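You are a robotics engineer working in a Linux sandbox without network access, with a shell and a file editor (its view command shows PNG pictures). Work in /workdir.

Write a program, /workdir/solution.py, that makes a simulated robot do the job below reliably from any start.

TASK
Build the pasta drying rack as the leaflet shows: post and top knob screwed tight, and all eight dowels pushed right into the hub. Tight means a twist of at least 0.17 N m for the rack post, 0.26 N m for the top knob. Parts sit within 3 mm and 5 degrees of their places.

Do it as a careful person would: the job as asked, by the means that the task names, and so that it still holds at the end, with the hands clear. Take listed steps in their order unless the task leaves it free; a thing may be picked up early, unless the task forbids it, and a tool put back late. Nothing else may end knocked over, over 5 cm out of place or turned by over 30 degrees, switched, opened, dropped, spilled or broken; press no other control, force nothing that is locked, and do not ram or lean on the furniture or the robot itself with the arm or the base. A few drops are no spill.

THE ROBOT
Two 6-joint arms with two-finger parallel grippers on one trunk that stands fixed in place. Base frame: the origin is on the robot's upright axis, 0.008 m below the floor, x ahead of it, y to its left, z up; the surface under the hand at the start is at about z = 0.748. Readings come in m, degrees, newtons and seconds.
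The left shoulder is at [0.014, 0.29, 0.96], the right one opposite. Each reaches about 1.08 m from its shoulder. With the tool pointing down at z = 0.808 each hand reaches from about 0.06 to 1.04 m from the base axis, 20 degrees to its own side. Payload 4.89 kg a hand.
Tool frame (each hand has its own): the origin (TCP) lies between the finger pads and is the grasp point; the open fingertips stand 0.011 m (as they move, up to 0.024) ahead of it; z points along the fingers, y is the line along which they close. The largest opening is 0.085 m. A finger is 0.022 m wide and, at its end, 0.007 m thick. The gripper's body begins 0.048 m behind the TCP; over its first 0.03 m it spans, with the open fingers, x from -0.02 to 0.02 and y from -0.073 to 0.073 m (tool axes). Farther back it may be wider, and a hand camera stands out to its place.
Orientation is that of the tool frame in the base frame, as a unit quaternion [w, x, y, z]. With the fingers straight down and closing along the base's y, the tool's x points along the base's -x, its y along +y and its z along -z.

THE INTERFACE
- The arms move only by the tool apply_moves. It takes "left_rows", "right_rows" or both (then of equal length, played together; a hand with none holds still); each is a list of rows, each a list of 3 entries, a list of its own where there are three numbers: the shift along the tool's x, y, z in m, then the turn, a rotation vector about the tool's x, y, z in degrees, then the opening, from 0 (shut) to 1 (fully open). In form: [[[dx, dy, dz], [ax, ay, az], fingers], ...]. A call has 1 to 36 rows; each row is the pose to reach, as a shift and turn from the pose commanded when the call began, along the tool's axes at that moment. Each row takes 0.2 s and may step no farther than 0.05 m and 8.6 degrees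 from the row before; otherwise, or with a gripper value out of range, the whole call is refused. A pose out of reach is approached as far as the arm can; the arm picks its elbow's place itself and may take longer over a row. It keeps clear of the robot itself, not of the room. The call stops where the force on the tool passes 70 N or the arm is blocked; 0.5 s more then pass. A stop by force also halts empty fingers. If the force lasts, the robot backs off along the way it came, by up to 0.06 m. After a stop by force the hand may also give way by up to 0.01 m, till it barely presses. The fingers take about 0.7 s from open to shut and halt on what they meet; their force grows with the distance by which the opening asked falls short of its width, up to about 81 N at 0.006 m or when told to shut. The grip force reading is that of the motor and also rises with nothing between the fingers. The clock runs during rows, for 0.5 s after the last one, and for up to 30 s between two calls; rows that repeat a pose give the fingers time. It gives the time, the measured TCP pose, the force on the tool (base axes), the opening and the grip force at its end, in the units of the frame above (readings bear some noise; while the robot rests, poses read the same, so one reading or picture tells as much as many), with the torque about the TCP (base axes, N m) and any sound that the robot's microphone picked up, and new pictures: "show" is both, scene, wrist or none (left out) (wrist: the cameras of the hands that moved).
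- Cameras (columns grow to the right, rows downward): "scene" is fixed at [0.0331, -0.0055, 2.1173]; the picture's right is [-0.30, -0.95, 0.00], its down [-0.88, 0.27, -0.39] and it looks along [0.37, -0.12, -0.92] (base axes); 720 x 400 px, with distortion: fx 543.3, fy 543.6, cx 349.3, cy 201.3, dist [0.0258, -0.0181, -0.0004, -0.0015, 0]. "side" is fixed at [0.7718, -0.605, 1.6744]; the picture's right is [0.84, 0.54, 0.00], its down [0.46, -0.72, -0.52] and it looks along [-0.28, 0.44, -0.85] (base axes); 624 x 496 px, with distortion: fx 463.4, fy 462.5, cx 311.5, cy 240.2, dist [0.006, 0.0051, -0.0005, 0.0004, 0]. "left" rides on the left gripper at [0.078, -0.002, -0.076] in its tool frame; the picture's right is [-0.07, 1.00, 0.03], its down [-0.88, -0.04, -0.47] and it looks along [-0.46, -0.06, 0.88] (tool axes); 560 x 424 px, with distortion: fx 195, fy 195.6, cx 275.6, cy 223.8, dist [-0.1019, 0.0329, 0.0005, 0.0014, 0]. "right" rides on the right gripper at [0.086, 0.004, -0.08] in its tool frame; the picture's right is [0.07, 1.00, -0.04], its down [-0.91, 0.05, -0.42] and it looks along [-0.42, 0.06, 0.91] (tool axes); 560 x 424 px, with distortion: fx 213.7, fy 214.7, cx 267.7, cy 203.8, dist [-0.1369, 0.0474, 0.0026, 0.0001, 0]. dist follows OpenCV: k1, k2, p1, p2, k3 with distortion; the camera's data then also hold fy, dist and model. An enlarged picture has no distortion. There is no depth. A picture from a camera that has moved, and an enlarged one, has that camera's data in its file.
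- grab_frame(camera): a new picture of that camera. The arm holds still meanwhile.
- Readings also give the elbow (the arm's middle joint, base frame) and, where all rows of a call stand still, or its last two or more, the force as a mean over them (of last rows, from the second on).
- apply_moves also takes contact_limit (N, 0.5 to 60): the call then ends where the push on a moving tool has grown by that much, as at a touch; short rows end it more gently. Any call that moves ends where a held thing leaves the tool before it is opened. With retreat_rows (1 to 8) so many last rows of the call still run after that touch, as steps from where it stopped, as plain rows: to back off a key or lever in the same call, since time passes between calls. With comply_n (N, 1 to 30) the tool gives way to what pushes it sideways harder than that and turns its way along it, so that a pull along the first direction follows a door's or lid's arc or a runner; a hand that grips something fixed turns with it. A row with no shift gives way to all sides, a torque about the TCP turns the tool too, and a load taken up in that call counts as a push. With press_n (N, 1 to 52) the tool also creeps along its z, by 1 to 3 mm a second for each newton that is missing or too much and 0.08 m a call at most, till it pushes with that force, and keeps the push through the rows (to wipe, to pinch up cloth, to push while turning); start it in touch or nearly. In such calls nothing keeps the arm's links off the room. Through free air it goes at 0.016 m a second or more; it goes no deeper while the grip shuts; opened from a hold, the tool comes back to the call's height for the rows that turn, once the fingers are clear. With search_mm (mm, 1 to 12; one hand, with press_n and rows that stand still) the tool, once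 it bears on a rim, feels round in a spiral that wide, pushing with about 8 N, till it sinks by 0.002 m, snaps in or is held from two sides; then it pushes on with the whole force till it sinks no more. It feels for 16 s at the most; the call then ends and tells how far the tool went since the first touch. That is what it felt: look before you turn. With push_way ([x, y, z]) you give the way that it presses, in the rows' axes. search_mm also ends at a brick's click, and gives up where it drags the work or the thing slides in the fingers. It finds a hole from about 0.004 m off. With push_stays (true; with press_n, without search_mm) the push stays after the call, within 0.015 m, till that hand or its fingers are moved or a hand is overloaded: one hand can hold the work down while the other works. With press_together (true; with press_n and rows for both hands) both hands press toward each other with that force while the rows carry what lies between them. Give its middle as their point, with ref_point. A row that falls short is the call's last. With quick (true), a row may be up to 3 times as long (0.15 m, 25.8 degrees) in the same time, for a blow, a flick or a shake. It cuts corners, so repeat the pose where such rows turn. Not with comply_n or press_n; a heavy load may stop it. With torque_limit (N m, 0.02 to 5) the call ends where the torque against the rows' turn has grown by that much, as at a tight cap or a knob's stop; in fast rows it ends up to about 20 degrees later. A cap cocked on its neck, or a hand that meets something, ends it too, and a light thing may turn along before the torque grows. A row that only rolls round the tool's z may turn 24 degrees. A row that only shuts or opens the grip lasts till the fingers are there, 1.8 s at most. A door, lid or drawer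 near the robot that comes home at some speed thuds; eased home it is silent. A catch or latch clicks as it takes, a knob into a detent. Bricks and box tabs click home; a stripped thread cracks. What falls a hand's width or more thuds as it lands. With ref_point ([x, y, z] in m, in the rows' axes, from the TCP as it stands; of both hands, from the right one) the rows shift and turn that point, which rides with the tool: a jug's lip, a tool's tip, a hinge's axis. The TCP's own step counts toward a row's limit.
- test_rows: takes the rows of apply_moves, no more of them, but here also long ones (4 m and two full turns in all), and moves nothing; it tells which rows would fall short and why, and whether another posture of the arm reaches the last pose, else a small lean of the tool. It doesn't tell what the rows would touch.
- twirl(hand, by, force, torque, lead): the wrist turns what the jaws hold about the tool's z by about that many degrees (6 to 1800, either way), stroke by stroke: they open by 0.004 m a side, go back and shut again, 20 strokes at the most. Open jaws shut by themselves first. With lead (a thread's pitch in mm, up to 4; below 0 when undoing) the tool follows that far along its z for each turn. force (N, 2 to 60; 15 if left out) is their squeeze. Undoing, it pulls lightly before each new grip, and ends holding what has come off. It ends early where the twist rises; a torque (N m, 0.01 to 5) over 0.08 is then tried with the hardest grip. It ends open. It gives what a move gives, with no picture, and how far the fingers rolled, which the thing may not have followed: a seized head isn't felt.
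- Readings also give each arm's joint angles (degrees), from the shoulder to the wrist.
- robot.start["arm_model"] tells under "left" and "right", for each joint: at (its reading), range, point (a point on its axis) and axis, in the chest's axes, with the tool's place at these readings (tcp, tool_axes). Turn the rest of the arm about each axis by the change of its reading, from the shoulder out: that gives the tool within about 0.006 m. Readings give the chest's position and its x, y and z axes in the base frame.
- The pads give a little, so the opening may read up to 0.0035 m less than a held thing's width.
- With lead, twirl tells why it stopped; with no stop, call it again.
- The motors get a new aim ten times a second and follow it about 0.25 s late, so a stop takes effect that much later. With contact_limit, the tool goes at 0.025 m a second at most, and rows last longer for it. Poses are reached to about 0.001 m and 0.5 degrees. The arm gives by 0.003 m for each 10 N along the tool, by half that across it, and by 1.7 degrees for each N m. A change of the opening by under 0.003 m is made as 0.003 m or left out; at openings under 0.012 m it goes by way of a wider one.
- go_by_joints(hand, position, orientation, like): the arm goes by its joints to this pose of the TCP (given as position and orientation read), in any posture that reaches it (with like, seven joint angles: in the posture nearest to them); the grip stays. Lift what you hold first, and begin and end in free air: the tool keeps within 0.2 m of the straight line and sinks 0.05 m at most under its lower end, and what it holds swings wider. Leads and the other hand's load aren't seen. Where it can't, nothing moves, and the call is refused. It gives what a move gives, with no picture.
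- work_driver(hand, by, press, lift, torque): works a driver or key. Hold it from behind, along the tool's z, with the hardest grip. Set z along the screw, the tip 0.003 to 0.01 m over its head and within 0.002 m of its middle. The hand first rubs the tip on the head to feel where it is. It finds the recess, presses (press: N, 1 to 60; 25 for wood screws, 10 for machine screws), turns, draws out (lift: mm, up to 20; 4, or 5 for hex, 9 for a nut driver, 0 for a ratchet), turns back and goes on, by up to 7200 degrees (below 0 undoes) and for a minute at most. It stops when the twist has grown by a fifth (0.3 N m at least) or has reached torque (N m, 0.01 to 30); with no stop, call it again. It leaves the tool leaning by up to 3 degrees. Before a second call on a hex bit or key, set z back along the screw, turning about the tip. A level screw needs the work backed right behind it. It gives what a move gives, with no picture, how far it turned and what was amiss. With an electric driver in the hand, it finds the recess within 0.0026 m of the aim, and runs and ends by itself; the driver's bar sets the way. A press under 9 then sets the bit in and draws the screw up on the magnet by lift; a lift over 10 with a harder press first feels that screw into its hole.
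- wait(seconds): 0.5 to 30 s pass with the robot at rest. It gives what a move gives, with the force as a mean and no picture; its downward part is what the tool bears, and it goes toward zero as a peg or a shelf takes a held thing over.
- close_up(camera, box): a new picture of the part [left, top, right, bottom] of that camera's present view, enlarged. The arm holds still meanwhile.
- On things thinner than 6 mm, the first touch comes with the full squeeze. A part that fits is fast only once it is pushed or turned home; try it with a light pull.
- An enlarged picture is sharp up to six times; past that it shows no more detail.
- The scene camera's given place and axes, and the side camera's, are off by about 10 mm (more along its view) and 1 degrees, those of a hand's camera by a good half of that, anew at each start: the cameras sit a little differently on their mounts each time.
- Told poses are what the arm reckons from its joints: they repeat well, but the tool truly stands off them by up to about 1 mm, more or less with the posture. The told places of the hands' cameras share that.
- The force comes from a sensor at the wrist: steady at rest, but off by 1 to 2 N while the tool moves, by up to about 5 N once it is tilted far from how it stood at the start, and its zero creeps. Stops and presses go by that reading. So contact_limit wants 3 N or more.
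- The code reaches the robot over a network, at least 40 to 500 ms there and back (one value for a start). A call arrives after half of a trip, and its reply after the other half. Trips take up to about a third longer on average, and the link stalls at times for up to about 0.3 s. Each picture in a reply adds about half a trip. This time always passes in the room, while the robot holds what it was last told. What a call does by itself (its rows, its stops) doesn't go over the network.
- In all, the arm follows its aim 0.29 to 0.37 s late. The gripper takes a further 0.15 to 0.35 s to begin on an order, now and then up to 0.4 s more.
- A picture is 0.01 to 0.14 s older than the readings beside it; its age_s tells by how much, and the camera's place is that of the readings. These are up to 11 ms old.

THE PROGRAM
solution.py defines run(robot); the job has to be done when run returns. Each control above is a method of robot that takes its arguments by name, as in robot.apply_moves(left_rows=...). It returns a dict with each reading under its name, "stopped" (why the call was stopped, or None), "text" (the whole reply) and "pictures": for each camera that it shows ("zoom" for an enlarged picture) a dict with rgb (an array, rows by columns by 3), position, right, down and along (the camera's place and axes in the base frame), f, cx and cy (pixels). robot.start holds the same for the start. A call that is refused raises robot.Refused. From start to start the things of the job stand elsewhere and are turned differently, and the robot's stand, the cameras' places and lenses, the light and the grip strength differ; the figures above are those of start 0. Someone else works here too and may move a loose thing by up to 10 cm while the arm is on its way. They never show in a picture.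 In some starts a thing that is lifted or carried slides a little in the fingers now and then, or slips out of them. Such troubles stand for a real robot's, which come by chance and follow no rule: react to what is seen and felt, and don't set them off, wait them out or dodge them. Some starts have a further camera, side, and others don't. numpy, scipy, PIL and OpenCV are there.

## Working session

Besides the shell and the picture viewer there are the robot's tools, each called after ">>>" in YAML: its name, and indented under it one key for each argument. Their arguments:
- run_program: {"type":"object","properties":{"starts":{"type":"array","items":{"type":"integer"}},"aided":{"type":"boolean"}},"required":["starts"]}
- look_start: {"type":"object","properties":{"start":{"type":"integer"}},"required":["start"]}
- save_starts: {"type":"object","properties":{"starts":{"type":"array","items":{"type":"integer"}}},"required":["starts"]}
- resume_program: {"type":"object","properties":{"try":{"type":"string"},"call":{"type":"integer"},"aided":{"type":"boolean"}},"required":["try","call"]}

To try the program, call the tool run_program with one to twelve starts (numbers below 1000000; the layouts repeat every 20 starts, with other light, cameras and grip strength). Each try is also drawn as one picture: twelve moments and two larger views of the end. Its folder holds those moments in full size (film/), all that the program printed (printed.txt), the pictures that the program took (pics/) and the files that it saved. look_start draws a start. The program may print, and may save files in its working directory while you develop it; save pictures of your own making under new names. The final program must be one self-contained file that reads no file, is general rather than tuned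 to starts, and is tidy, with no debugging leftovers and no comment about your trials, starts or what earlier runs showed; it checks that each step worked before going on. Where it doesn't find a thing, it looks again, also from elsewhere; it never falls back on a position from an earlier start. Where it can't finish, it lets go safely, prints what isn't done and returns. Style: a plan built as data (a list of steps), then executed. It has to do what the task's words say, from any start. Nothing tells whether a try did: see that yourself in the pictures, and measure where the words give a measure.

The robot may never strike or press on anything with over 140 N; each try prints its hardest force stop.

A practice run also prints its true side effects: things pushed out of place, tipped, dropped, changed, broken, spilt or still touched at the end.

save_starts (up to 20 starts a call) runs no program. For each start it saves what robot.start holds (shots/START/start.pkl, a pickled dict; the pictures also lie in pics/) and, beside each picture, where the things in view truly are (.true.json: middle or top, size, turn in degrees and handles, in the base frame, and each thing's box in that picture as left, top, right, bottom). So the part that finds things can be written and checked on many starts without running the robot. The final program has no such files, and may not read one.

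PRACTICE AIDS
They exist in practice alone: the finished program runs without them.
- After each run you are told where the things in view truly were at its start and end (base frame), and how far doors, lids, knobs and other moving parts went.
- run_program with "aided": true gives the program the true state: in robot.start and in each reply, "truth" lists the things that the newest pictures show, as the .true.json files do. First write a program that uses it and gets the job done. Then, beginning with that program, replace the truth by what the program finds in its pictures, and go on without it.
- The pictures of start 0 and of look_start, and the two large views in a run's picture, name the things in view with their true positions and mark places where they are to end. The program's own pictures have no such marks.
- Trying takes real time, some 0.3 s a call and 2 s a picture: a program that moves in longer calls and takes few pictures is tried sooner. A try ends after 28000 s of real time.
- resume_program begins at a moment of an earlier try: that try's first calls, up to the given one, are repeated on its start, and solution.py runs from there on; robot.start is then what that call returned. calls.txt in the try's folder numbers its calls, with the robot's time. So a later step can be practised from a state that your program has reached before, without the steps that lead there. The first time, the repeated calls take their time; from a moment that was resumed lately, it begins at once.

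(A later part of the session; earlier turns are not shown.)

```bash
cd /workdir && cat src/00_head.py src/10_geometry.py src/20_arm.py src/30_view.py src/40_fit.py src/42_shapes.py
```

```text
"""Builds the pasta drying rack: post, hub, eight dowels and top knob, in the leaflet's order.

Lengths are in metres and angles in degrees. A pose is a 4x4 matrix in the base frame. A part's own z runs
along its axis, from its lower (or leading) end. Part sizes are nominal and are scaled by what the cameras measure.
"""
import itertools
from dataclasses import dataclass, field

import cv2
import numpy as np
from scipy import ndimage
from scipy.sparse.csgraph import dijkstra
from scipy.spatial.distance import cdist
from scipy.spatial.transform import Rotation

TABLE_GUESS = 0.745
FULL_OPENING = 0.085
MAX_ROWS = 36


class Setback(Exception):
    """A step did not work out, but may be tried again."""


class Dropped(Setback):
    """The carried part is no longer between the fingers."""


# ---------------------------------------------------------------- geometry

UP = np.array([0.0, 0.0, 1.0])


def norm(v):
    return np.linalg.norm(v, axis=-1)


def unit(v):
    return v / np.maximum(norm(v), 1e-12)[..., None]


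def level(v):
    return v * [1.0, 1.0, 0.0]


def heading(yaw):
    return np.array([np.cos(np.radians(yaw)), np.sin(np.radians(yaw)), 0.0])


def bearing(v):
    return np.degrees(np.arctan2(v[1], v[0]))


def wrap(angle, period=360):
    return (angle + period / 2) % period - period / 2


def rotation(vector):
    return Rotation.from_rotvec(vector, degrees=True).as_matrix()


def rotation_vector(matrix):
    return Rotation.from_matrix(matrix[..., :3, :3]).as_rotvec(degrees=True)


def swing(a, b):
    """Rotation vector of the shortest turn that takes direction a to direction b."""
    axis = np.cross(a, b)
    return unit(axis) * np.degrees(np.arctan2(norm(axis), a @ b))


def pose(position, axes=np.eye(3)):
    result = np.eye(4)
    result[:3, :3], result[:3, 3] = axes, position
    return result


def axes_along(z, x):
    """Axes with the given z, and with x as near to the given one as can be."""
    z = unit(z)
    x = unit(x - z * (x @ z))
    return np.column_stack([x, np.cross(z, x), z])


def leaning(yaw, tilt=0.0):
    """Tool axes with the fingers down and leaning toward yaw by tilt; the camera is behind them."""
    return rotation(UP * yaw) @ rotation([0, 180 - tilt, 0])


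def place(frame):
    return frame[..., :3, 3]


def axis_of(frame):
    return frame[..., :3, 2]


def inverse(frame):
    return np.linalg.inv(frame)


def apply(frame, points):
    return np.asarray(points, float) @ frame[:3, :3].T + frame[:3, 3]


def shifted(frame, by):
    return pose(by) @ frame


def turned(frame, vector, about):
    return pose(about, rotation(vector)) @ pose(-about) @ frame


def nudge(change):
    """Pose for a shift (first three numbers) and a rotation vector (next three)."""
    return pose(change[:3], rotation(change[3:6]))


def line(start, end, step=0.04, turn_step=8.0):
    """Evenly spaced poses from start (left out) to end."""
    shift, turn = place(end) - place(start), rotation_vector(inverse(start) @ end)
    count = int(np.ceil(max(norm(shift) / step, norm(turn) / turn_step, 1)))
    return [pose(place(start) + shift * t, start[:3, :3] @ rotation(turn * t))
            for t in np.arange(1, count + 1) / count]


def balls_along(start, end, radius, count):
    """Rows of x, y, z, radius that stand for a rod."""
    return np.column_stack([np.linspace(start, end, count), np.full(count, radius)])


# ---------------------------------------------------------------- arm model

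class Arm:
    """Closed-form kinematics of one arm, elbow up, and a ball model of its bulk."""

    JOINTS = [0, 1, 3, 4, 5, 6]
    LINK_RADII = [0.065] * 5 + [0.06] + [0.05] * 5 + [0.055, 0.06, 0.055, 0.055, 0.055, 0.045]

    def __init__(self, model, chest):
        points, axes = (np.array(model[key], float)[self.JOINTS] for key in ("point", "axis"))
        self.mirror = np.array([1.0, np.sign(axes[0, 2]), 1.0])
        self.base = chest + points[0]
        self.upper = norm(np.cross(points[2] - points[1], axes[1]))
        self.fore = norm(np.cross(points[3] - points[2], axes[1]))
        self.offset = abs((points[4] - points[0]) @ axes[1])
        self.wrist = abs((points[5] - points[4]) @ axes[4])
        self.tool = abs((model["tcp"] - points[4]) @ axes[5])
        self.limits = np.array(model["range"], float)[self.JOINTS] + [4, -4]
        self.limits[2, 0] = 16
        self.limits[4] = 22, 158

    def solve(self, tool):
        """Joint angles for a tool pose, or None if it is out of reach."""
        x, z = tool[:3, 0] * self.mirror, axis_of(tool) * self.mirror
        wrist = (place(tool) - self.base) * self.mirror - self.tool * z
        if norm(wrist[:2]) < 1.5 * self.offset:
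            return None
        pan = np.arctan2(wrist[1], wrist[0]) - np.arcsin(self.offset / norm(wrist[:2]))
        out, across = np.array([np.cos(pan), np.sin(pan), 0]), np.array([-np.sin(pan), np.cos(pan), 0])
        dip = np.arctan2(-z @ out, -z[2])
        link = out * np.cos(dip) - UP * np.sin(dip)
        reach, height = (wrist - self.wrist * link) @ out, (wrist - self.wrist * link)[2]
        bend = (reach ** 2 + height ** 2 - self.upper ** 2 - self.fore ** 2) / (2 * self.upper * self.fore)
        if abs(bend) > 1:
            return None
        elbow = np.arccos(bend)
        lift = np.arctan2(reach, height) - np.arctan2(self.fore * np.sin(elbow), self.upper + self.fore * bend)
        roll = np.arctan2(np.cross(x, link) @ z, -link @ x)
        angles = np.degrees([pan, lift, elbow, lift + elbow - dip, np.arccos(np.clip(z @ across, -1, 1)), roll])
        middle = self.limits.mean(axis=1)
        angles = middle + wrap(angles - middle)
        return angles if self.slack(angles) >= 0 else None

    def slack(self, angles):
        """Degrees left to the nearest joint limit."""
        return min((angles - self.limits[:, 0]).min(), (self.limits[:, 1] - angles).min())

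    def forward(self, angles):
        """Tool poses and the centres of the links' balls, for rows of joint angles."""
        pan, lift, elbow, pitch, yaw, roll = np.radians(np.atleast_2d(angles)).T[:, :, None]
        out = np.cos(pan) * [1, 0, 0] + np.sin(pan) * [0, 1, 0]
        across = np.cross(UP, out)
        dip = lift + elbow - pitch
        link = out * np.cos(dip) - UP * np.sin(dip)
        z = across * np.cos(yaw) - (out * np.sin(dip) + UP * np.cos(dip)) * np.sin(yaw)
        x = np.cross(link, z) * np.sin(roll) - link * np.cos(roll)
        bend = self.upper * (out * np.sin(lift) + UP * np.cos(lift))
        fore = self.fore * (out * np.sin(lift + elbow) + UP * np.cos(lift + elbow))
        knuckle = bend + fore + self.offset * across
        wrist = knuckle + self.wrist * link
        centres = [self.offset * across + bend * t for t in np.linspace(0, 1, 5)]
        centres += [bend + fore * t for t in np.linspace(0, 1, 7)]
        centres += [knuckle - 0.015 * link, knuckle + 0.05 * link, wrist - 0.015 * z, wrist + 0.03 * z, wrist + 0.08 * z]
        x, z, tip = x * self.mirror, z * self.mirror, (wrist + self.tool * z) * self.mirror + self.base
        tools = np.tile(np.eye(4), (len(tip), 1, 1))
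        tools[:, :3] = np.stack([x, np.cross(z, x), z, tip], axis=-1)
        return tools, np.stack(centres, axis=1) * self.mirror + self.base

    def balls(self, angles, riders):
        """Centres and radii of the links' balls and of balls that ride with the tool."""
        tools, links = self.forward(angles)
        riding = np.einsum("nij,kj->nki", tools[:, :3, :3], riders[:, :3]) + place(tools)[:, None]
        return np.concatenate([links, riding], axis=1), np.concatenate([self.LINK_RADII, riders[:, 3]])


GRIPPER_BALLS = np.array([[0, 0, -0.125, 0.043], [0, 0, -0.085, 0.04], [0, 0.045, -0.055, 0.028],
                          [0, -0.045, -0.055, 0.028], [0.088, 0, -0.09, 0.03], [-0.045, 0, -0.085, 0.024]])


def finger_balls(opening):
    return np.array([[0, side * (opening / 2 + out), z, radius] for side in (1, -1)
                     for out, z, radius in ((0.012, -0.02, 0.02), (0.003, 0.01, 0.013))])


# ---------------------------------------------------------------- pictures

class Camera:
    """A hand camera: its lens, its told seat on the tool, and the correction found for that seat."""

    def __init__(self, picture, tool):
        self.wide = picture
        self.seat = inverse(tool) @ told_pose(picture)
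        self.correction = np.eye(4)


def told_pose(picture):
    return pose(picture["position"], axes_along(np.array(picture["along"]), np.array(picture["right"])))


class View:
    """One picture of a hand camera, with the geometry to go between pixels and places."""

    def __init__(self, picture, camera, opening, told=None):
        self.rgb, self.camera, self.opening = picture["rgb"], camera, opening
        self.told = told_pose(picture) if told is None else told
        self.tool = self.told @ inverse(camera.seat)
        self.focal = np.array([picture["f"], picture.get("fy", picture["f"])])
        self.middle = np.array([picture["cx"], picture["cy"]])
        self.size = np.array(self.rgb.shape[1::-1])
        self.distortion = picture.get("dist", np.zeros(5))

    @property
    def eye(self):
        return self.told @ self.camera.correction

    def project(self, points):
        local = apply(inverse(self.eye), points)
        flat = np.clip(local[..., :2] / np.maximum(local[..., 2:], 1e-4), -9, 9)
        x, y = flat[..., 0], flat[..., 1]
        k1, k2, p1, p2, k3 = self.distortion
        r2 = np.minimum(x * x + y * y, 4.0)
        gain = 1 + r2 * (k1 + r2 * (k2 + r2 * k3))
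        bent = np.stack([x * gain + 2 * p1 * x * y + p2 * (r2 + 2 * x * x),
                         y * gain + 2 * p2 * x * y + p1 * (r2 + 2 * y * y)], axis=-1)
        return bent * self.focal + self.middle

    def covers(self, pixels, border=2):
        return ((pixels > border) & (pixels < self.size - 1 - border)).all(axis=-1)


def sample(image, pixels):
    """The image's values at a two-dimensional array of pixel places."""
    return cv2.remap(image, pixels.astype(np.float32), None, cv2.INTER_LINEAR, borderMode=cv2.BORDER_REPLICATE)


# ---------------------------------------------------------------- fitting shapes to the edges in pictures

class Solid:
    """A convex body with a regular outline, from its profile of (radius, height) pairs, lowest first.

    creases numbers the profile's corners that show as lines; those below traced_from are not looked for.
    """

    def __init__(self, profile, sides=32, creases=(), traced_from=0, spacing=0.002):
        profile = np.array(profile, float)
        half = np.pi / sides
        widen = 1 / np.cos(half) if sides <= 8 else 1 + half ** 2 / 3
        corners = np.array([heading(np.degrees(half) * (2 * k - 1)) for k in range(sides + 1)])
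        rings = profile[:, :1, None] * widen * corners + profile[:, 1:, None] * UP
        slopes = unit(np.cross(np.diff(corners, axis=0), np.diff(rings[:, 1:], axis=0)))
        normals = np.concatenate([np.tile(-UP, (1, sides, 1)), slopes, np.tile(UP, (1, sides, 1))])
        self.normals = normals.reshape(-1, 3)
        self.offsets = (normals * np.concatenate([rings[:1, 1:], rings[:, 1:]])).sum(axis=-1).ravel()
        self.corners = rings.reshape(-1, 3)
        marks = []
        for i, k in itertools.product(range(traced_from, len(rings)), range(sides)):
            edges = [(rings[i, k + 1], normals[i, k], i in creases, 1)]
            if i + 1 < len(rings):
                edges.append((rings[i + 1, k], normals[i + 1, k - 1], False, 0))
            for end, beside, crease, fewest in edges:
                count = max(fewest, round(norm(end - rings[i, k]) / spacing))
                marks += [[*(rings[i, k] + (end - rings[i, k]) * (n + 0.5) / count), *unit(end - rings[i, k]),
                           *normals[i + 1, k], *beside, crease] for n in range(count)]
        self.marks = np.reshape(marks, (-1, 13))

    def outline(self, eye):
        """Points on the edges that show from eye, and the edges' directions there."""
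        points, along = self.marks[:, :3], self.marks[:, 3:6]
        sight = unit(eye - points)
        one, two = ((self.marks[:, k:k + 3] * sight).sum(axis=1) for k in (6, 9))
        shows = (one * two < 0) | ((self.marks[:, 12] > 0) & (np.minimum(one, two) > 0.08))
        shows &= np.abs((along * sight).sum(axis=1)) < 0.96
        return points[shows], along[shows]

    def hides(self, eye, points):
        rate = (points - eye) @ self.normals.T
        reached = (self.offsets - self.normals @ eye) / np.where(rate == 0, 1e-12, rate)
        enters = np.where(rate < 0, reached, -np.inf).max(axis=1, initial=0)
        return enters < np.where(rate >= 0, reached, np.inf).min(axis=1, initial=0.998)


@dataclass
class Sight:
    """A shape to be matched in a view. placed gives its pose for a parameter vector; hiders stand in the way."""

    view: View
    shape: list
    placed: callable
    hiders: list = field(default_factory=list)

    def scan(self, values, reach):
        """Lays out the visible edges and measures the picture's contrast across them, reach to either side."""
        frame, eye = self.placed(values), place(self.view.eye)
        bodies = [(solid, inverse(frame)) for solid in self.shape]
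        bodies += [(solid, inverse(at)) for shape, at in self.hiders for solid in shape]
        found = []
        for number, solid in enumerate(self.shape):
            points, along = solid.outline(apply(inverse(frame), eye))
            world = apply(frame, points)
            shows = self.view.covers(self.view.project(world), 4)
            for other, back in bodies[:number] + bodies[number + 1:]:
                shows &= ~other.hides(apply(back, eye), apply(back, world))
            found.append(np.hstack([points, along])[shows])
        self.points, along = np.hsplit(np.vstack(found), 2)
        if len(self.points) < 8:
            raise Setback("a part is out of the camera's view")
        self.pixels = self.pixels_at(values)
        tangent = unit(self.view.project(apply(frame, self.points + 1e-4 * along)) - self.pixels)
        self.normals = tangent[:, ::-1] * [1, -1]
        self.density = self.view.focal[0] / np.median(apply(inverse(self.view.eye) @ frame, self.points)[:, 2])
        span = int(reach * self.density) + 4
        self.steps = np.arange(-span, span + 0.1, 0.5)
        across = self.pixels[:, None] + self.steps[:, None] * self.normals[:, None]
        image = self.view.rgb.astype(np.float32)
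        colours = np.mean([sample(image, across + k * tangent[:, None]) for k in (-2, -1, 0, 1, 2)], axis=0)
        change = ndimage.gaussian_filter1d(colours, 1.8, axis=1, order=1, mode="nearest") @ EDGE_CHANNELS.T
        light = ndimage.gaussian_filter1d(colours.mean(axis=2), 16, axis=1, mode="nearest")
        self.contrast = norm(change) / (light + 25)

    def pixels_at(self, values):
        return self.view.project(apply(self.placed(values), self.points))

    def best_shift(self):
        """The shift of the whole outline that lies on most contrast, as an offset for each of its points."""
        ticks = np.linspace(self.steps[0], self.steps[-1], min(len(self.steps) // 2, 61))
        shifts = np.array([shift for shift in itertools.product(ticks, ticks) if np.hypot(*shift) < ticks[-1]])
        votes = ndimage.gaussian_filter1d(self.contrast / (self.contrast + 0.06), 1 + 0.0008 * self.density, axis=1)
        columns = np.rint((shifts @ self.normals.T - self.steps[0]) * 2).astype(int)
        score = votes[np.arange(len(votes)), columns].mean(axis=1) * (1 - 0.1 * (norm(shifts) / ticks[-1]) ** 2)
        return self.normals @ shifts[score.argmax()]

    def match(self, expected, leeway):
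        """Picks, for each point, the clearest edge near the expected offset."""
        middle, before, after = self.contrast[:, 1:-1], self.contrast[:, :-2], self.contrast[:, 2:]
        leeway = 1 + leeway * self.density
        near = np.exp(-0.5 * ((self.steps[1:-1] - np.reshape(expected, (-1, 1))) / leeway) ** 2)
        merit = middle / (middle + 0.1) * near * ((middle >= before) & (middle > after))
        pick = np.arange(len(merit)), merit.argmax(axis=1)
        bend = np.maximum(2 * middle[pick] - before[pick] - after[pick], 1e-9)
        self.offsets = self.steps[1:-1][pick[1]] + 0.25 * np.clip((after[pick] - before[pick]) / bend, -1, 1)
        self.trust = np.clip(middle[pick] / 0.025 - 0.4, 0, 1) * (merit[pick] > 0)
        self.tolerance = 0.6 * leeway

    def misfit(self, values):
        return ((self.pixels_at(values) - self.pixels) * self.normals).sum(axis=1) - self.offsets

    def support(self, values):
        return float(np.mean(self.trust * (np.abs(self.misfit(values)) < 1 + 0.0003 * self.density)))


EDGE_CHANNELS = np.array([[2.0, -2.0, 0.0], [0.6, 0.6, -1.2], [0.25, 0.25, 0.25]])


def fit(sights, spread, reach):
    """Finds the parameters, each expected within its spread of zero, that lay all shapes on their edges.

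    Returns them with the share of the outline that lies on an edge, in the worst of the sights.
    """
    spread = np.array(spread, float)
    values = np.zeros(len(spread))
    for number, leeway in enumerate((0.0025, 0.002, 0.0012, 0.0007, 0.0004, 0.0003)):
        for sight in sights:
            sight.scan(values, 2.5 * leeway if number else reach)
            sight.match(0 if number else sight.best_shift(), leeway)
        for round_ in range(4):
            stiffness, pull = np.eye(len(spread)), -values / spread
            for sight in sights:
                misfit = sight.misfit(values)
                slope = np.array([sight.misfit(values + step) - misfit for step in np.diag(spread * 1e-3)]) * 1e3
                doubt = 1 + (misfit / sight.tolerance) ** 2 if number or round_ else 1
                weight = sight.trust / doubt ** 2 * 60 / len(misfit)
                stiffness += (slope * weight) @ slope.T
                pull -= slope @ (weight * misfit)
            values = values + spread * np.linalg.solve(stiffness, pull)
    return values, min(sight.support(values) for sight in sights)


# ---------------------------------------------------------------- the parts' shapes

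FOOT_TOP = 0.022
POST_SHOULDER, POST_LENGTH = 0.22, 0.269
HUB_FACE, HUB_HEIGHT, HOLE_HEIGHT, HOLE_DEPTH = 0.036, 0.04, 0.012, 0.02
DOWEL_LENGTH = 0.16
KNOB_HEIGHT = 0.034
THREAD_PITCH = 0.00125

FOOT = [Solid([(0.0848, 0.002), (0.0848, 0.019), (0.0844, 0.0205), (0.0833, 0.0216), (0.082, FOOT_TOP)],
              sides=96, traced_from=1, spacing=0.006)]
POST = [Solid([(0.015, 0), (0.015, 0.219), (0.014, POST_SHOULDER)], spacing=0.004),
        Solid([(0.0071, POST_SHOULDER), (0.0071, 0.258), (0.005, 0.26)], sides=20),
        Solid([(0.0038, 0.26), (0.0038, 0.268), (0.003, POST_LENGTH)], sides=12)]
HUB = [Solid([(HUB_FACE, 0), (HUB_FACE, 0.024)], sides=8, creases=(0, 1)),
       Solid([(0.018, 0.024), (0.018, 0.038), (0.016, HUB_HEIGHT)], creases=(1,))]
DOWEL = [Solid([(0.0048, 0), (0.006, 0.0012), (0.006, 0.1588), (0.0048, DOWEL_LENGTH)], sides=24, spacing=0.003)]
KNOB = [Solid([(0.015, 0), (0.015, 0.012)], sides=48),
        Solid([(0.015, 0.012), (0.018, 0.019), (0.018, 0.0274), (0.0156, 0.031), (0.0088, KNOB_HEIGHT)], sides=48)]
BLOCK = [Solid([(1, 0), (1, 1)], sides=4, traced_from=2)]


def block(start, end, half_x, half_y):
    """The matrix that stretches BLOCK from start to end."""
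    return pose(start, np.column_stack([[half_x, 0, 0], [0, half_y, 0], np.subtract(end, start)]))


def fingertip_reach(opening):
    return 0.024 - 0.057 + np.sqrt(0.057 ** 2 - (opening / 2 - 0.006) ** 2)


def gripper_hiders(tool, opening):
    """Blocks that cover a gripper, a little generously."""
    tip, half = fingertip_reach(opening), opening / 2
    blocks = [block([0, 0, -0.14], [0, 0, -0.062], 0.035, 0.04)]
    for side in (1, -1):
        blocks += [block([0, side * (half + 0.0045), tip - 0.045], [0, side * (half + 0.0035), tip + 0.002], 0.013, 0.0055),
                   block([0, side * (half + 0.019), tip - 0.05], [0, side * (half + 0.007), tip - 0.004], 0.011, 0.008),
                   block([0, side * 0.036, -0.075], [0, side * (half + 0.017), tip - 0.041], 0.022, 0.022)]
    return [(BLOCK, tool @ matrix) for matrix in blocks]
```

```bash
cd /workdir && cat src/45_find.py src/50_room.py src/60_hand.py
```

```text
# ---------------------------------------------------------------- finding things on the table by their colours

GREEN, PALE, WOOD, RED = range(4)


def ramp(values, low, high):
    return np.clip((values - low) / (high - low), 0, 1)


def level_grid(middle, half, cell):
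    """Points on a level plane; the first index runs along x, the second along y."""
    x, y = (np.arange(-size, size, cell) for size in np.broadcast_to(half, 2))
    return np.stack(np.meshgrid(x, y, [0.0], indexing="ij"), axis=-1)[:, :, 0] + middle


def unhidden(view, hiders):
    """1 where the picture shows neither the own gripper nor one of the hiders."""
    mask = np.ones(view.rgb.shape[:2], np.float32)
    for shape, at in gripper_hiders(view.tool, view.opening) + list(hiders):
        for solid in shape:
            corners = apply(at, solid.corners)
            corners = corners[apply(inverse(view.eye), corners)[:, 2] > 0.005]
            if len(corners) > 2:
                cv2.fillConvexPoly(mask, cv2.convexHull(view.project(corners).astype(np.int32)), 0)
    return cv2.erode(mask, np.ones((5, 5)))


def colour_classes(view, usable):
    """Each pixel's likeness to table, marble, light wood and red wood, judged against the table's colour."""
    red, green, blue = np.log(cv2.GaussianBlur(view.rgb.astype(np.float32), (0, 0), 0.8) + 8).transpose(2, 0, 1)
    tones = np.dstack([red - green, green - blue, green])
    pixels = view.project(level_grid([0.65, -0.05, TABLE_GUESS], (0.35, 0.6), 0.005))
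    lying = sample(tones, pixels)[view.covers(pixels) & (sample(usable, pixels) > 0.5)]
    if len(lying) < 50:
        return np.zeros((*usable.shape, 4), np.float32)
    greenness = 0.4 * lying[:, 1] - lying[:, 0]
    table = np.median(lying[greenness > np.percentile(greenness, 88) - 0.07], axis=0)
    redder, yellower, lighter = (tones - table).transpose(2, 0, 1)
    warm = ramp(redder + 0.5 * yellower, 0.17, 0.3)
    foreign = ramp(redder - 0.4 * np.minimum(yellower, 0.05), 0.055, 0.105)
    blond = ramp(lighter - 2 * (redder - 0.33), -0.7, -0.25)
    return np.dstack([(1 - foreign) * ramp(lighter, -1.2, -0.9) * ramp(lighter, 0.65, 0.45),
                      np.maximum(foreign * ramp(lighter, -0.15, 0.1), ramp(lighter, 0.3, 0.5)) * (1 - warm),
                      warm * blond, warm * (1 - blond)]).astype(np.float32)


@dataclass(frozen=True)
class Pattern:
    """How a thing looks from above: a disc or bar of some colours, with other colours around it."""

    colours: tuple
    around: tuple
    radius: float
    length: float = 0.0


class TopView:
    """The colour classes of some pictures, laid flat on one level plane."""

    def __init__(self, views, middle, half, cell, hiders=()):
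        self.points, self.cell = level_grid(middle, half, cell), cell
        total = weight = 0
        for view in views:
            usable, pixels = unhidden(view, hiders), view.project(self.points)
            steepness = unit(place(view.eye) - self.points)[..., 2]
            share = view.covers(pixels) * sample(usable, pixels) * ramp(steepness, 0.35, 1) ** 2
            total = total + sample(colour_classes(view, usable), pixels) * share[..., None]
            weight = weight + share
        self.classes = (total / (weight + 1e-4)[..., None]).astype(np.float32)

    def share(self, colours, points):
        """How much of the given colours lies at the given places."""
        cells = (points - self.points[0, 0])[None, :, 1::-1] / self.cell
        return float((sample(self.classes, cells) @ np.array(colours)).mean())

    def find(self, pattern, scale, least):
        """Places that look like the pattern, best first, as (score, point, yaw of a bar)."""
        radius, length = pattern.radius * scale, pattern.length * scale
        inner, outer = (self.classes @ np.float32(colours) for colours in (pattern.colours, pattern.around))
        size = np.ceil((length / 2 + radius + 0.015) / self.cell)
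        offsets = level_grid([self.cell / 2, self.cell / 2, 0], (size + 0.5) * self.cell - 1e-9, self.cell)
        yaws = np.arange(0, 180, 3) if length else [0]

        def outside(points, yaw):
            if not length:
                return norm(points) - radius
            return np.maximum(np.abs(points @ heading(yaw)) - length / 2, np.abs(points @ heading(yaw + 90)) - radius)

        def mean_under(image, kernel):
            return cv2.filter2D(image, -1, np.float32(kernel / kernel.sum()), borderType=cv2.BORDER_CONSTANT)

        scores = []
        for yaw in yaws:
            gap = outside(offsets, yaw)
            border = ramp(gap, 0.001, 0.004) * ramp(gap, 0.014, 0.008)
            scores.append(mean_under(inner, ramp(gap, 0.0005, -0.002)) + mean_under(outer, border) - 1)
        best, best_yaw = np.max(scores, axis=0), np.argmax(scores, axis=0)
        found = []
        while best.max() > least:
            cell = np.unravel_index(best.argmax(), best.shape)
            found.append((float(best[cell]), self.points[cell], yaws[best_yaw[cell]]))
            best[outside(self.points - self.points[cell], yaws[best_yaw[cell]]) < 0.008] = 0
        return found


# ---------------------------------------------------------------- what stands in the way

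class Room:
    """Distances to the wall and to whatever else stands on the table, all of which is taken to be tall."""

    CELL, TALL = 0.01, 0.29

    def __init__(self, views, table, parts, hiders=()):
        top = TopView(views, [0.7, 0, table], (0.7, 1.1), self.CELL, hiders)
        ground, bare = top.points, top.classes[..., GREEN] > 0.5
        patches = ndimage.label(ndimage.binary_opening(bare, iterations=2))[0]
        if not patches.any():
            raise Setback("the table is not in view")
        cells = np.argwhere(patches == 1 + np.bincount(patches.ravel())[1:].argmax())
        corners = cv2.boxPoints(cv2.minAreaRect(np.float32(cells))) * self.CELL + ground[0, 0, :2]
        self.corner = ground[0, 0]
        self.edges = (corners + np.roll(corners, 1, axis=0)) / 2
        self.outward = unit(self.edges - corners.mean(axis=0))
        beyond = self.beyond_edges(ground)
        taken = ~bare & (beyond.max(axis=-1) < -0.01)
        for ball in parts:
            taken &= norm(level(ground - ball[:3])) > ball[3]
        things = ndimage.label(ndimage.binary_opening(taken, np.ones((2, 2))))[0]
        slim = (np.bincount(things.ravel()) < 300)[things]
        taken = (things > 0) | ndimage.binary_dilation(slim, iterations=3)
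        sides = np.abs(self.outward[:, 0]) < 0.7
        taken |= (beyond[..., sides].max(axis=-1, initial=0) > 0.12) & (ground[..., 0] > 0.5)
        self.heights = np.where(beyond[..., self.outward[:, 0].argmax()] > 0.02, 1.0, np.where(taken, self.TALL, -1))
        solid = np.arange(0, 0.8, self.CELL) <= self.heights[..., None]
        self.field = np.float32(ndimage.distance_transform_edt(~solid) * self.CELL)

    def beyond_edges(self, points):
        return ((points[..., None, :2] - self.edges) * self.outward).sum(axis=-1)

    def distance(self, points):
        cells = np.moveaxis((points - self.corner) / self.CELL, -1, 0)
        return ndimage.map_coordinates(self.field, cells, order=1, mode="nearest")


class Pilot:
    """Judges arm postures by their clearance, and finds clear ways between them."""

    MARGIN = 0.04

    def __init__(self, rig):
        self.rig, self.room = rig, None
        self.floor = TABLE_GUESS + Room.TALL
        self.rack = np.empty((0, 4))

    def crowding(self, hand, postures, riders=None, other_at=None, floor=None):
        """For each posture: 0 if all is clear, about 1 for each ball that just touches something."""
        centres, radii = hand.arm.balls(postures, hand.riders if riders is None else riders)
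        other = self.rig.other(hand)
        places, sizes = other.arm.balls(other.angles if other_at is None else other_at, other.riders)
        balls = np.vstack([np.column_stack([places[0], sizes]), self.rack])
        gaps = [(2, (cdist(centres.reshape(-1, 3), balls[:, :3]) - balls[:, 3]).min(axis=1).reshape(len(centres), -1)),
                (1, centres[..., 2] - (self.floor if floor is None else floor))]
        if self.room:
            gaps.append((1, self.room.distance(centres)))
        return sum(weight * (np.clip(1 - (gap - radii) / self.MARGIN, 0, 2) ** 3).sum(axis=1) for weight, gap in gaps)

    def strain(self, hand, tools, other_at=None):
        """How awkward a series of nearby tool poses is; the other arm is taken to be at rest unless given."""
        postures = [hand.arm.solve(tool) for tool in tools]
        if any(posture is None for posture in postures) or np.ptp(postures, axis=0).max() > 170:
            return np.inf
        other_at = self.rig.other(hand).rest_angles if other_at is None else other_at
        crowding = self.crowding(hand, postures, GRIPPER_BALLS, other_at, self.floor - 0.025).max()
        return crowding + 0.3 * ramp(min(map(hand.arm.slack, postures)), 15, 0) ** 2

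    def sweep(self, hand, tools, about):
        """How far, each way, the hand can swing these poses round an upright axis."""
        bearable = min(self.strain(hand, tools), 3) + 0.3
        ends = []
        for way in (-10, 10):
            angle = 0
            while abs(angle) < 330 and self.strain(hand, [turned(tool, UP * turn, about) for tool in tools
                                                          for turn in (angle, angle + way)]) < bearable:
                angle += way
            ends.append(angle)
        return ends

    def leg_cost(self, hand, start, end):
        degrees = np.abs((end - start) * [1.5, 1.5, 1, 0.6, 0.6, 0.5]).max()
        return 10 + degrees * (1 + 40 * self.crowding(hand, np.linspace(start, end, 2 + int(degrees / 2))).mean())

    def route(self, hand, end):
        """The postures to pass through, from the present one to end."""
        start = hand.angles
        if self.crowding(hand, np.linspace(start, end, 50)).max() < 0.02:
            return [start, end]
        nodes = [start, end]
        for tool, rise in itertools.product(hand.arm.forward(np.linspace(start, end, 3))[0], (0.06, 0.15, 0.27, 0.38)):
            inward = unit(level(hand.arm.base - place(tool)))
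            options = [hand.arm.solve(shifted(tool, UP * rise + inward * back)) for back in (0, 0.1, 0.2, 0.3)]
            nodes += [posture for posture in options if posture is not None][:2]
        costs = np.zeros((len(nodes), len(nodes)))
        for i, k in itertools.combinations(range(len(nodes)), 2):
            costs[i, k] = self.leg_cost(hand, nodes[i], nodes[k])
        before = dijkstra(costs, directed=False, indices=1, return_predecessors=True)[1]
        order = [0]
        while order[-1] != 1:
            order.append(before[order[-1]])
        return [nodes[i] for i in order]

    def travel(self, hand, goal):
        end = hand.arm.solve(goal)
        if end is None:
            raise Setback(f"a place is out of the {hand.side} hand's reach")
        if np.abs(end - hand.angles).max() > 1:
            hand.aim = hand.now
            hand.follow(hand.track_through(self.route(hand, end)) + [goal])


# ---------------------------------------------------------------- the robot's hands

class Rig:
    """The robot, its latest readings and its two hands."""

    def __init__(self, robot):
        self.robot, self.reading = robot, robot.start
        self.hands = [Hand(self, side) for side in ("left", "right")]

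    def other(self, hand):
        return self.hands[hand is self.hands[0]]

    def play(self, tracks, **options):
        """Takes each hand through its list of poses. Returns why the move was cut short, or None."""
        length = max(map(len, tracks.values()))
        tracks = {hand: track + track[-1:] * (length - len(track)) for hand, track in tracks.items()}
        for first in range(0, length, MAX_ROWS):
            pieces = {hand: track[first:first + MAX_ROWS] for hand, track in tracks.items()}
            rows = {hand.side + "_rows": hand.rows(piece) for hand, piece in pieces.items()}
            self.reading = self.robot.apply_moves(**rows, **options)
            stopped = self.reading["stopped"]
            for hand, piece in pieces.items():
                hand.aim = hand.now if stopped else piece[-1]
            for hand in self.hands:
                hand.check_load()
            if stopped:
                return stopped
        return None


class Hand:
    """One arm with its gripper and camera. aim is the pose last commanded, now the one measured."""

    def __init__(self, rig, side):
        self.rig, self.side = rig, side
        self.arm = Arm(rig.reading["arm_model"][side], np.array(rig.reading["chest position"]))
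        self.aim, self.opening = self.now, FULL_OPENING
        self.camera = Camera(rig.reading["pictures"][side], self.now)
        self.flank = np.sign(self.arm.base[1])
        self.rest = pose([0.48, 0.5 * self.flank, 1.2], leaning(0))
        self.rest_angles = self.arm.solve(self.rest)
        self.load = None

    def read(self, name):
        return np.array(self.rig.reading[f"{self.side}_{name}"], float)

    @property
    def now(self):
        return pose(self.read("position"), Rotation.from_quat(np.roll(self.read("orientation"), -1)).as_matrix())

    @property
    def angles(self):
        solved = self.arm.solve(self.now)
        return self.read("joint angles")[Arm.JOINTS] if solved is None else solved

    @property
    def width(self):
        return float(self.read("grip_width"))

    @property
    def riders(self):
        """Balls, in the tool's frame, for the gripper and what it carries."""
        return np.vstack([GRIPPER_BALLS, finger_balls(max(self.width, self.opening))] + ([self.load.balls] if self.load else []))

    def outward(self, point):
        """The yaw in which this arm reaches for a point."""
        return bearing(point - self.arm.base)

    def rows(self, track):
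        rows, last = [], np.zeros(3)
        for step in inverse(self.aim) @ np.array(track):
            turn = rotation_vector(step)
            last = min(turn, turn - 360 * unit(turn), key=lambda option: norm(option - last))
            rows.append([place(step).tolist(), last.tolist(), float(np.clip(self.opening / FULL_OPENING, 0, 1))])
        return rows

    def play(self, track, **options):
        return self.rig.play({self: track}, **options)

    def follow(self, track):
        if self.play(track):
            raise Setback(f"the {self.side} hand was stopped on its way")

    def move(self, goal, step=0.03):
        self.follow(line(self.aim, goal, step) + [goal])

    def settle(self, goal, within=0.0003):
        """Goes to a pose in free air and takes out what error is left."""
        self.move(goal)
        for _ in range(3):
            error = inverse(goal) @ self.now
            if norm(place(error)) < within and norm(rotation_vector(error)) < 600 * within:
                break
            self.aim = self.now
            self.move(goal)

    def feel(self, goal, step=0.0015, force=5):
        """Creeps toward a pose, and tells whether something was touched on the way."""
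        return bool(self.play(line(self.aim, goal, step), contact_limit=force))

    def grip(self, opening):
        self.opening = opening
        self.play([self.aim])

    def wrench(self):
        """Force and torque on the tool at the end of the last move."""
        return np.array([self.read("ft_force"), self.read("ft_torque")])

    def weigh(self):
        """Force and torque on the tool at rest."""
        self.play([self.aim] * 3)
        return self.wrench()

    def give(self, force):
        """How far the tool yields to a force."""
        axes = self.aim[:3, :3]
        return axes @ (axes.T @ force * [0.00015, 0.00015, 0.0003])

    def check_load(self):
        if self.load and self.width < 0.6 * self.load.width:
            name, self.load = self.load.kind.name, None
            raise Dropped(f"the {name} slipped out of the {self.side} hand")

    def track_through(self, postures):
        """Tool poses, one a row, along straight lines in joint space."""
        fine = np.vstack([np.linspace(a, b, 2 + int(2 * np.abs(b - a).max())) for a, b in zip(postures, postures[1:])])
        tools = self.arm.forward(fine)[0]
        steps = inverse(tools[:-1]) @ tools[1:]
        effort = np.cumsum(np.maximum(norm(place(steps)) / 0.04, norm(rotation_vector(steps)) / 7.2))
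        marks = np.linspace(0, effort[-1], int(effort[-1]) + 2)[1:-1]
        return list(tools[np.searchsorted(effort, marks)]) + [tools[-1]]

    def picture(self):
        picture = self.rig.robot.grab_frame(camera=self.side)["pictures"][self.side]
        return View(picture, self.camera, self.width)

    def close_up(self, points, margin=12):
        """An enlarged picture that takes in the given points."""
        wide = View(self.camera.wide, self.camera, self.width, told=self.now @ self.camera.seat)
        pixels = np.clip(wide.project(points), 0, wide.size)
        low, high = pixels.min(axis=0) - margin, pixels.max(axis=0) + margin
        half = wide.size / 2 * np.clip(((high - low) / wide.size).max(), 1 / 6, 1)
        centre = np.clip((low + high) / 2, half, wide.size - half)
        box = np.concatenate([centre - half, centre + half]).round().astype(int).tolist()
        picture = self.rig.robot.close_up(camera=self.side, box=box)["pictures"]["zoom"]
        return View(picture, self.camera, self.width)
```

```bash
cd /workdir && cat src/70_bench.py
```

```text
# ---------------------------------------------------------------- looking at the work and fetching parts

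@dataclass(frozen=True, eq=False)
class Kind:
    """A kind of part. waist is its width where it is held, and held_at how far along its axis that is."""

    name: str
    shape: list
    pattern: Pattern
    length: float
    radius: float
    waist: float = 0.0
    held_at: float = 0.0
    tilts: tuple = ()
    cradle: float = 0.0


TOP_TILTS = (0, 10, 20, 28, 36)
FOOT_KIND = Kind("foot", FOOT, Pattern((0, 1, 0.3, 0), (1, 0, 0.7, 0.7), 0.085), FOOT_TOP, 0.085)
POST_KIND = Kind("post", POST, Pattern((0, 0.2, 1, 0.1), (1, 0, 0, 0.9), 0.015, POST_SHOULDER), POST_LENGTH, 0.015,
                 waist=0.03, held_at=0.09, tilts=(-35, -27), cradle=0.033)
HUB_KIND = Kind("hub", HUB, Pattern((0, 0, 0.7, 1), (1, 0.6, 0.2, 0), 0.038), HUB_HEIGHT, 0.039,
                waist=0.036, held_at=0.0335, tilts=TOP_TILTS)
DOWEL_KIND = Kind("dowel", DOWEL, Pattern((0, 0.3, 1, 0), (1, 0.6, 0, 1), 0.006, DOWEL_LENGTH), DOWEL_LENGTH, 0.006,
                  waist=0.012, held_at=0.1, tilts=(25, 15, 33, 5), cradle=0.024)
KNOB_KIND = Kind("knob", KNOB, Pattern((0, 0.2, 1, 0.5), (1, 0.5, 0, 0.4), 0.018), KNOB_HEIGHT, 0.018,
                 waist=0.036, held_at=0.0235, tilts=TOP_TILTS)
PARTS = {POST_KIND: 1, HUB_KIND: 1, DOWEL_KIND: 8, KNOB_KIND: 1}


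@dataclass
class Load:
    """A part in a hand: its pose in the tool's frame, and where it was taken from."""

    kind: Kind
    in_hand: np.ndarray
    source: np.ndarray
    width: float
    scale: float

    @property
    def balls(self):
        length, radius = self.kind.length * self.scale, self.kind.radius * self.scale
        inset = min(radius, length / 2)
        return balls_along(*apply(self.in_hand, [UP * inset, UP * (length - inset)]), radius, 1 + int(length / 0.03))


def pinch(point, depth, yaw, tilt, width):
    """The tool pose that has point between its pads and its fingertips' lowest corner depth below it."""
    inset = (depth - 0.011 * abs(np.sin(np.radians(tilt)))) / np.cos(np.radians(tilt))
    axes = leaning(yaw, tilt)
    return pose(point - axes[:, 2] * (fingertip_reach(width) - inset), axes)


class Bench:
    """Knows where the things on the table are, and picks parts up."""

    def __init__(self, robot):
        self.rig = Rig(robot)
        self.hands, self.pilot = self.rig.hands, Pilot(self.rig)
        self.scale, self.base = 1.0, None
        self.wanted = dict(PARTS)
        self.spots, self.duds = {}, []
        self.built = []

    @property
    def table(self):
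        return TABLE_GUESS if self.base is None else self.base[2]

    def scaled(self, frame, extra=0.0):
        return frame @ np.diag([self.scale + extra] * 3 + [1])

    def along(self, part, distance):
        """The point on a part's axis at a nominal distance from its lower end."""
        return apply(part, UP * distance * self.scale)

    def extent(self, kind, part):
        return apply(self.scaled(part), np.vstack([solid.corners for solid in kind.shape]))

    def rack_hiders(self):
        """Blocks round whatever stands on the foot."""
        return [(BLOCK, block(ball[:3] - UP * ball[3], ball[:3] + UP * ball[3], ball[3], ball[3]))
                for ball in self.pilot.rack]

    def refine(self, views, kind, guess, spread, reach, about=None, hiders=()):
        """The part's pose that best fits the views, and how well. spread is given in the axes of about."""
        about = pose(self.along(guess, kind.length / 2), guess[:3, :3]) if about is None else about
        local = inverse(about) @ guess
        sights = [Sight(view, kind.shape, lambda values: self.scaled(about @ nudge(values) @ local),
                        gripper_hiders(view.tool, view.opening) + list(hiders)) for view in views]
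        try:
            values, support = fit(sights, spread, reach)
        except Setback:
            return guess, 0.0
        return about @ nudge(values) @ local, support

    def rest(self, *hands):
        for hand in hands:
            self.pilot.travel(hand, hand.rest)

    # -- the whole table

    def overview(self, attempt=0):
        """Pictures of the table from above, from other places with each attempt. Both hands end at rest."""
        views = []
        for hand in sorted(self.hands, key=lambda hand: -hand.flank * place(hand.now)[1]):
            hand.opening = hand.opening if hand.load else FULL_OPENING
            self.rest(hand)
            views.append(hand.picture())
        x, y, yaw = ((0.62, 0.2, -25), (0.5, 0.1, 0), (0.66, 0.36, -70), (0.62, 0.12, 50))[attempt % 4]
        for hand in self.hands:
            self.pilot.travel(hand, pose([x, y * hand.flank, 1.19], leaning(yaw * hand.flank)))
            views.append(hand.picture())
            self.rest(hand)
        return views

    def find_foot(self, views):
        top = TopView(views, [0.7, 0, self.table + FOOT_TOP], (0.45, 0.7), 0.004)
        scales = (0.94, 1.0, 1.07) if self.base is None else (self.scale,)
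        found = [spot for scale in scales for spot in top.find(FOOT_KIND.pattern, scale, 0.25)]
        if not found:
            raise Setback("the foot is not in view")
        self.base = max(found, key=lambda spot: spot[0])[1] - UP * FOOT_TOP

    def find_parts(self, views):
        """Notes where the loose parts seem to be, and maps everything else as an obstacle."""
        hiders = self.rack_hiders()
        top = TopView(views, [0.68, 0, self.table + 0.024], (0.5, 0.9), 0.002, hiders)
        claimed = np.array([[*self.base, 0.11 * self.scale]])
        room = Room(views, self.table, claimed, hiders)
        taken = np.empty((0, 4))
        for kind, count in self.wanted.items():
            found = [(score - 0.25 * sum(kind is other and norm(point - at) < 0.02 for other, at in self.duds), point, yaw)
                     for score, point, yaw in (top.find(kind.pattern, self.scale, 0.25) if count else [])
                     if room.beyond_edges(point).max() < 0 and (norm(level(taken[:, :3] - point)) > taken[:, 3]).all()]
            self.spots[kind] = [spot[1:] for spot in sorted(found, key=lambda spot: -spot[0])[:count]]
            for point, yaw in self.spots[kind]:
                half = heading(yaw) * self.scale * (kind.length - kind.pattern.length / 2) * bool(kind.cradle)
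                taken = np.vstack([taken, balls_along(point - half, point + half, kind.radius + 0.004, 25)])
        self.pilot.room = Room(views, self.table, np.vstack([claimed, taken + [0, 0, 0, 0.03]]), hiders)
        self.pilot.floor = self.table + 0.025

    def look_again(self):
        """Finds the foot and the loose parts afresh. The obstacles stay as mapped before the rack stood in the way."""
        room, self.looks = self.pilot.room, getattr(self, "looks", 0) + 1
        views = self.overview(self.looks)
        self.find_parts(views)
        self.pilot.room = room if len(self.pilot.rack) else self.pilot.room
        return views

    def calibrate(self, hand):
        """Finds the hand camera's true seat, the foot's place and the parts' scale from five views of the foot."""
        target = self.base + UP * FOOT_TOP
        self.rest(self.rig.other(hand))

        def aimed(distance, roll, least):
            options = [(tilt, pose(target, leaning(hand.outward(target) + aside, tilt) @ rotation(UP * (roll + aside)))
                        @ pose(-UP * distance), abs(aside) + 2 * tilt)
                       for tilt in range(least, 60, 5) for aside in (0, -25, 25)]
            return min(options, key=lambda option: self.pilot.strain(hand, [option[1]]) + 0.005 * option[2])[:2]

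        steepest = max(aimed(0.12, roll, 5)[0] for roll in (-80, 80))
        close, wide = [], []
        for distance, roll, least in ((0.3, -80, 5), (0.12, -80, 5), (0.12, -50, min(steepest + 27, 50)),
                                      (0.12, 80, 5), (0.3, 80, 5)):
            self.pilot.travel(hand, aimed(distance, roll, least)[1])
            close.append(hand.close_up([target + 0.105 * heading(yaw) for yaw in range(0, 360, 30)]))
            if distance > 0.2:
                wide.append(hand.picture())

        def seen_from(view):
            return lambda values: (view.eye @ inverse(view.eye @ nudge(values))
                                   @ self.scaled(pose(self.base + values[6:9]), values[9]))

        results = []
        for self.scale in (0.95, 1.0, 1.05):
            sights = [Sight(view, FOOT, seen_from(view), gripper_hiders(view.tool, view.opening)) for view in close]
            results.append((*fit(sights, [0.006] * 3 + [0.7] * 3 + [0.02] * 3 + [0.05], 0.035), self.scale))
        values, support, self.scale = max(results, key=lambda result: result[1])
        if support < 0.7:
            raise Setback("the views of the foot do not agree")
        hand.camera.correction = hand.camera.correction @ nudge(values)
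        self.base, self.scale = self.base + values[6:9], self.scale + values[9]
        return wide

    # -- one loose part

    def lying_poses(self, kind, eye, point, yaw):
        """The poses that a part may have, if it shows at point from eye."""
        if not kind.cradle:
            turns = (0, 15, 30) if kind is HUB_KIND else (0,)
            return [pose(level(point) + UP * self.table, rotation(UP * turn)) for turn in turns]
        poses = []
        for height, turn in itertools.product((kind.cradle, kind.radius), (0, 180) if kind is POST_KIND else (0,)):
            middle = eye + (point - eye) * (eye[2] - self.table - height * self.scale) / (eye[2] - point[2])
            way = heading(yaw + turn)
            poses.append(pose(middle - way * kind.pattern.length * self.scale / 2, axes_along(way, UP)))
        return poses

    @staticmethod
    def lying_spread(kind):
        return [0.005, 0.005, 0.005, 4, 2, 0.01] if kind.cradle else [0.005, 0.005, 0.0007, 0.2, 0.2, 10]

    def hover_pose(self, hands, point):
        """The hand that best looks straight down on a point, and its pose."""
        options = []
        for hand, aside, tilt, height in itertools.product(hands, (0, -35, 35, -70, 70), (0, 15, 30), (0.24, 0.32, 0.42)):
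            axes = leaning(hand.outward(point) + aside, tilt)
            tool = pose(point + axes @ (unit(np.array([0.25, 0, -1])) * height - place(hand.camera.seat)), axes)
            effort = 0.001 * abs(aside) + 0.01 * tilt + 2 * height + 0.3 * norm(point - hand.arm.base)
            options.append((self.pilot.strain(hand, [tool]) + effort, hand, tool))
        return min(options, key=lambda option: option[0])[1:]

    def locate(self, kind, hands, point):
        """Looks closely for a part at or near a point. Returns its pose, a close view and the ground around it."""
        for _ in range(2):
            hand, tool = self.hover_pose(hands, point)
            self.rest(*(other for other in hands if other is not hand))
            hand.opening = FULL_OPENING
            self.pilot.travel(hand, tool)
            view = hand.picture()
            middle = level(point) + UP * (self.table + 0.024)
            top = TopView([view], middle, 0.17 + kind.length / 2, 0.002, self.rack_hiders())
            found = sorted(top.find(kind.pattern, self.scale, 0.3), key=lambda spot: 2 * norm(spot[1] - middle) - spot[0])
            for _, spot, yaw in found[:3]:
                guesses = self.lying_poses(kind, place(view.eye), spot, yaw)
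                close = hand.close_up(np.vstack([self.extent(kind, guess) for guess in guesses]))
                part, support = max((self.refine([close], kind, guess, self.lying_spread(kind), 0.007)
                                     for guess in guesses), key=lambda result: result[1])
                if support > 0.65:
                    return part, close, top
            if not found or norm(found[0][1] - middle) < 0.02:
                break
            point = found[0][1]
        self.duds.append((kind, point))
        raise Setback(f"the {kind.name} is not where it was seen")

    def hold_on(self, kind, part, yaw, tilt):
        """The tool pose that holds a part. For a rod, yaw is not used: the fingers lean toward its leading end."""
        point, depth = self.along(part, kind.held_at), 0.014
        if kind.cradle:
            yaw, depth = bearing(-axis_of(part) * np.sign(tilt)), 0.006 + kind.radius * 0.85
        elif kind is HUB_KIND:
            point = point + UP * 0.009 * np.sin(np.radians(tilt))
            depth = point[2] - self.along(part, 0.024)[2] - 0.0022
        return pinch(point, min(depth, point[2] - self.table - 0.0015), yaw, tilt, kind.waist * self.scale)

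    def reversed_rod(self, kind, part):
        return part @ pose(UP * kind.length * self.scale, rotation([180, 0, 0]))

    def grasps(self, kind, hands, part, onward, top=None):
        """The best way to take a part, as (cost, hand, part, yaw, tilt). onward rates what comes after."""
        options = []
        for hand, tilt in itertools.product(hands, kind.tilts):
            later = onward(hand, inverse(self.hold_on(kind, part, 0, tilt)) @ part) + 0.006 * abs(tilt - kind.tilts[0])
            ends = [part, self.reversed_rod(kind, part)] if kind is DOWEL_KIND else [part]
            for end, aside in itertools.product(ends, [0] if kind.cradle else range(-135, 136, 15)):
                yaw = hand.outward(place(part)) + aside
                tool = self.hold_on(kind, end, yaw, tilt)
                cost = later + 0.0005 * abs(aside) + 0.2 * norm(place(tool) - 0.2 * axis_of(tool) - hand.arm.base)
                cost += self.pilot.strain(hand, [tool, shifted(tool, UP * 0.07)]) if cost < np.inf else 0
                if top and not kind.cradle:
                    low = apply(tool, [[x, y, 0.015] for x in (-0.01, 0.01) for y in (-0.04, -0.03, 0.03, 0.04)]
                                + [[0.1, y, z] for y in (-0.02, 0.02) for z in (-0.07, -0.1) if tilt > 25])
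                    cost += 1 - top.share((1, 0, 0, 0), low)
                options.append((cost, hand, end, yaw, tilt))
        return min(options, key=lambda option: option[0])

    def fetch(self, kind, hands, onward, spot=0):
        """Picks up a part with one of the hands, and returns that hand."""
        if not self.spots[kind]:
            raise Setback(f"no loose {kind.name} is in view")
        part, close, top = self.locate(kind, hands, self.spots[kind][spot][0])
        cost, hand, part, yaw, tilt = self.grasps(kind, hands, part, onward, top)
        if cost > 12:
            raise Setback(f"there is no clear way to take the {kind.name}")
        self.rest(*(other for other in hands if other is not hand))
        self.pilot.travel(hand, shifted(self.hold_on(kind, part, yaw, tilt), UP * 0.06))
        nearer = hand.close_up(self.extent(kind, part))
        part, support = self.refine([nearer] + [close] * (close.camera is hand.camera), kind, part,
                                    self.lying_spread(kind), 0.005)
        if support < 0.45:
            raise Setback(f"the {kind.name} has moved")
        tool, waist = self.hold_on(kind, part, yaw, tilt), kind.waist * self.scale
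        hand.grip(waist + 0.02)
        hand.move(shifted(tool, UP * 0.035))
        hand.aim = hand.now
        if hand.feel(tool, 0.004, 8):
            if place(hand.now)[2] > place(tool)[2] + 0.004:
                raise Setback(f"the fingers met something beside the {kind.name}")
            hand.move(shifted(hand.now, UP * 0.002))
        hand.grip(0)
        if abs(hand.width - waist) > 0.004:
            hand.grip(waist + 0.02)
            raise Setback(f"the fingers did not close on the {kind.name}")
        in_hand = inverse(hand.now) @ part
        held = self.along(in_hand, kind.held_at)
        in_hand = turned(in_hand, swing(axis_of(in_hand), axis_of(in_hand) * [1, 0, 1]), held)
        hand.load = Load(kind, shifted(in_hand, [0, -held[1], 0]), part, hand.width, self.scale)
        middle = self.along(part, kind.length / 2)
        del self.spots[kind][np.argmin([norm(point - middle) for point, _ in self.spots[kind]])]
        hand.move(shifted(hand.aim, UP * 0.07), 0.015)
        return hand

    def put_back(self, hand):
        """Sets the carried part down where it was taken from."""
        load = hand.load
        tool = load.source @ inverse(load.in_hand)
        self.pilot.travel(hand, shifted(tool, UP * 0.06))
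        hand.feel(shifted(tool, -UP * 0.03), 0.003)
        self.let_go(hand)

    def let_go(self, hand, rise=0.06):
        """Opens the fingers and draws the hand up and away."""
        hand.load = None
        hand.grip(min(hand.width + 0.02, FULL_OPENING))
        self.draw_back(hand, rise)

    @staticmethod
    def draw_back(hand, rise):
        inward = unit(level(hand.arm.base - place(hand.now)))
        goals = [shifted(hand.now, UP * rise + inward * back) for back in (0, 0.01, 0.02, 0.04)]
        hand.move(next((goal for goal in goals if hand.arm.solve(goal) is not None), goals[-1]), 0.02)
```

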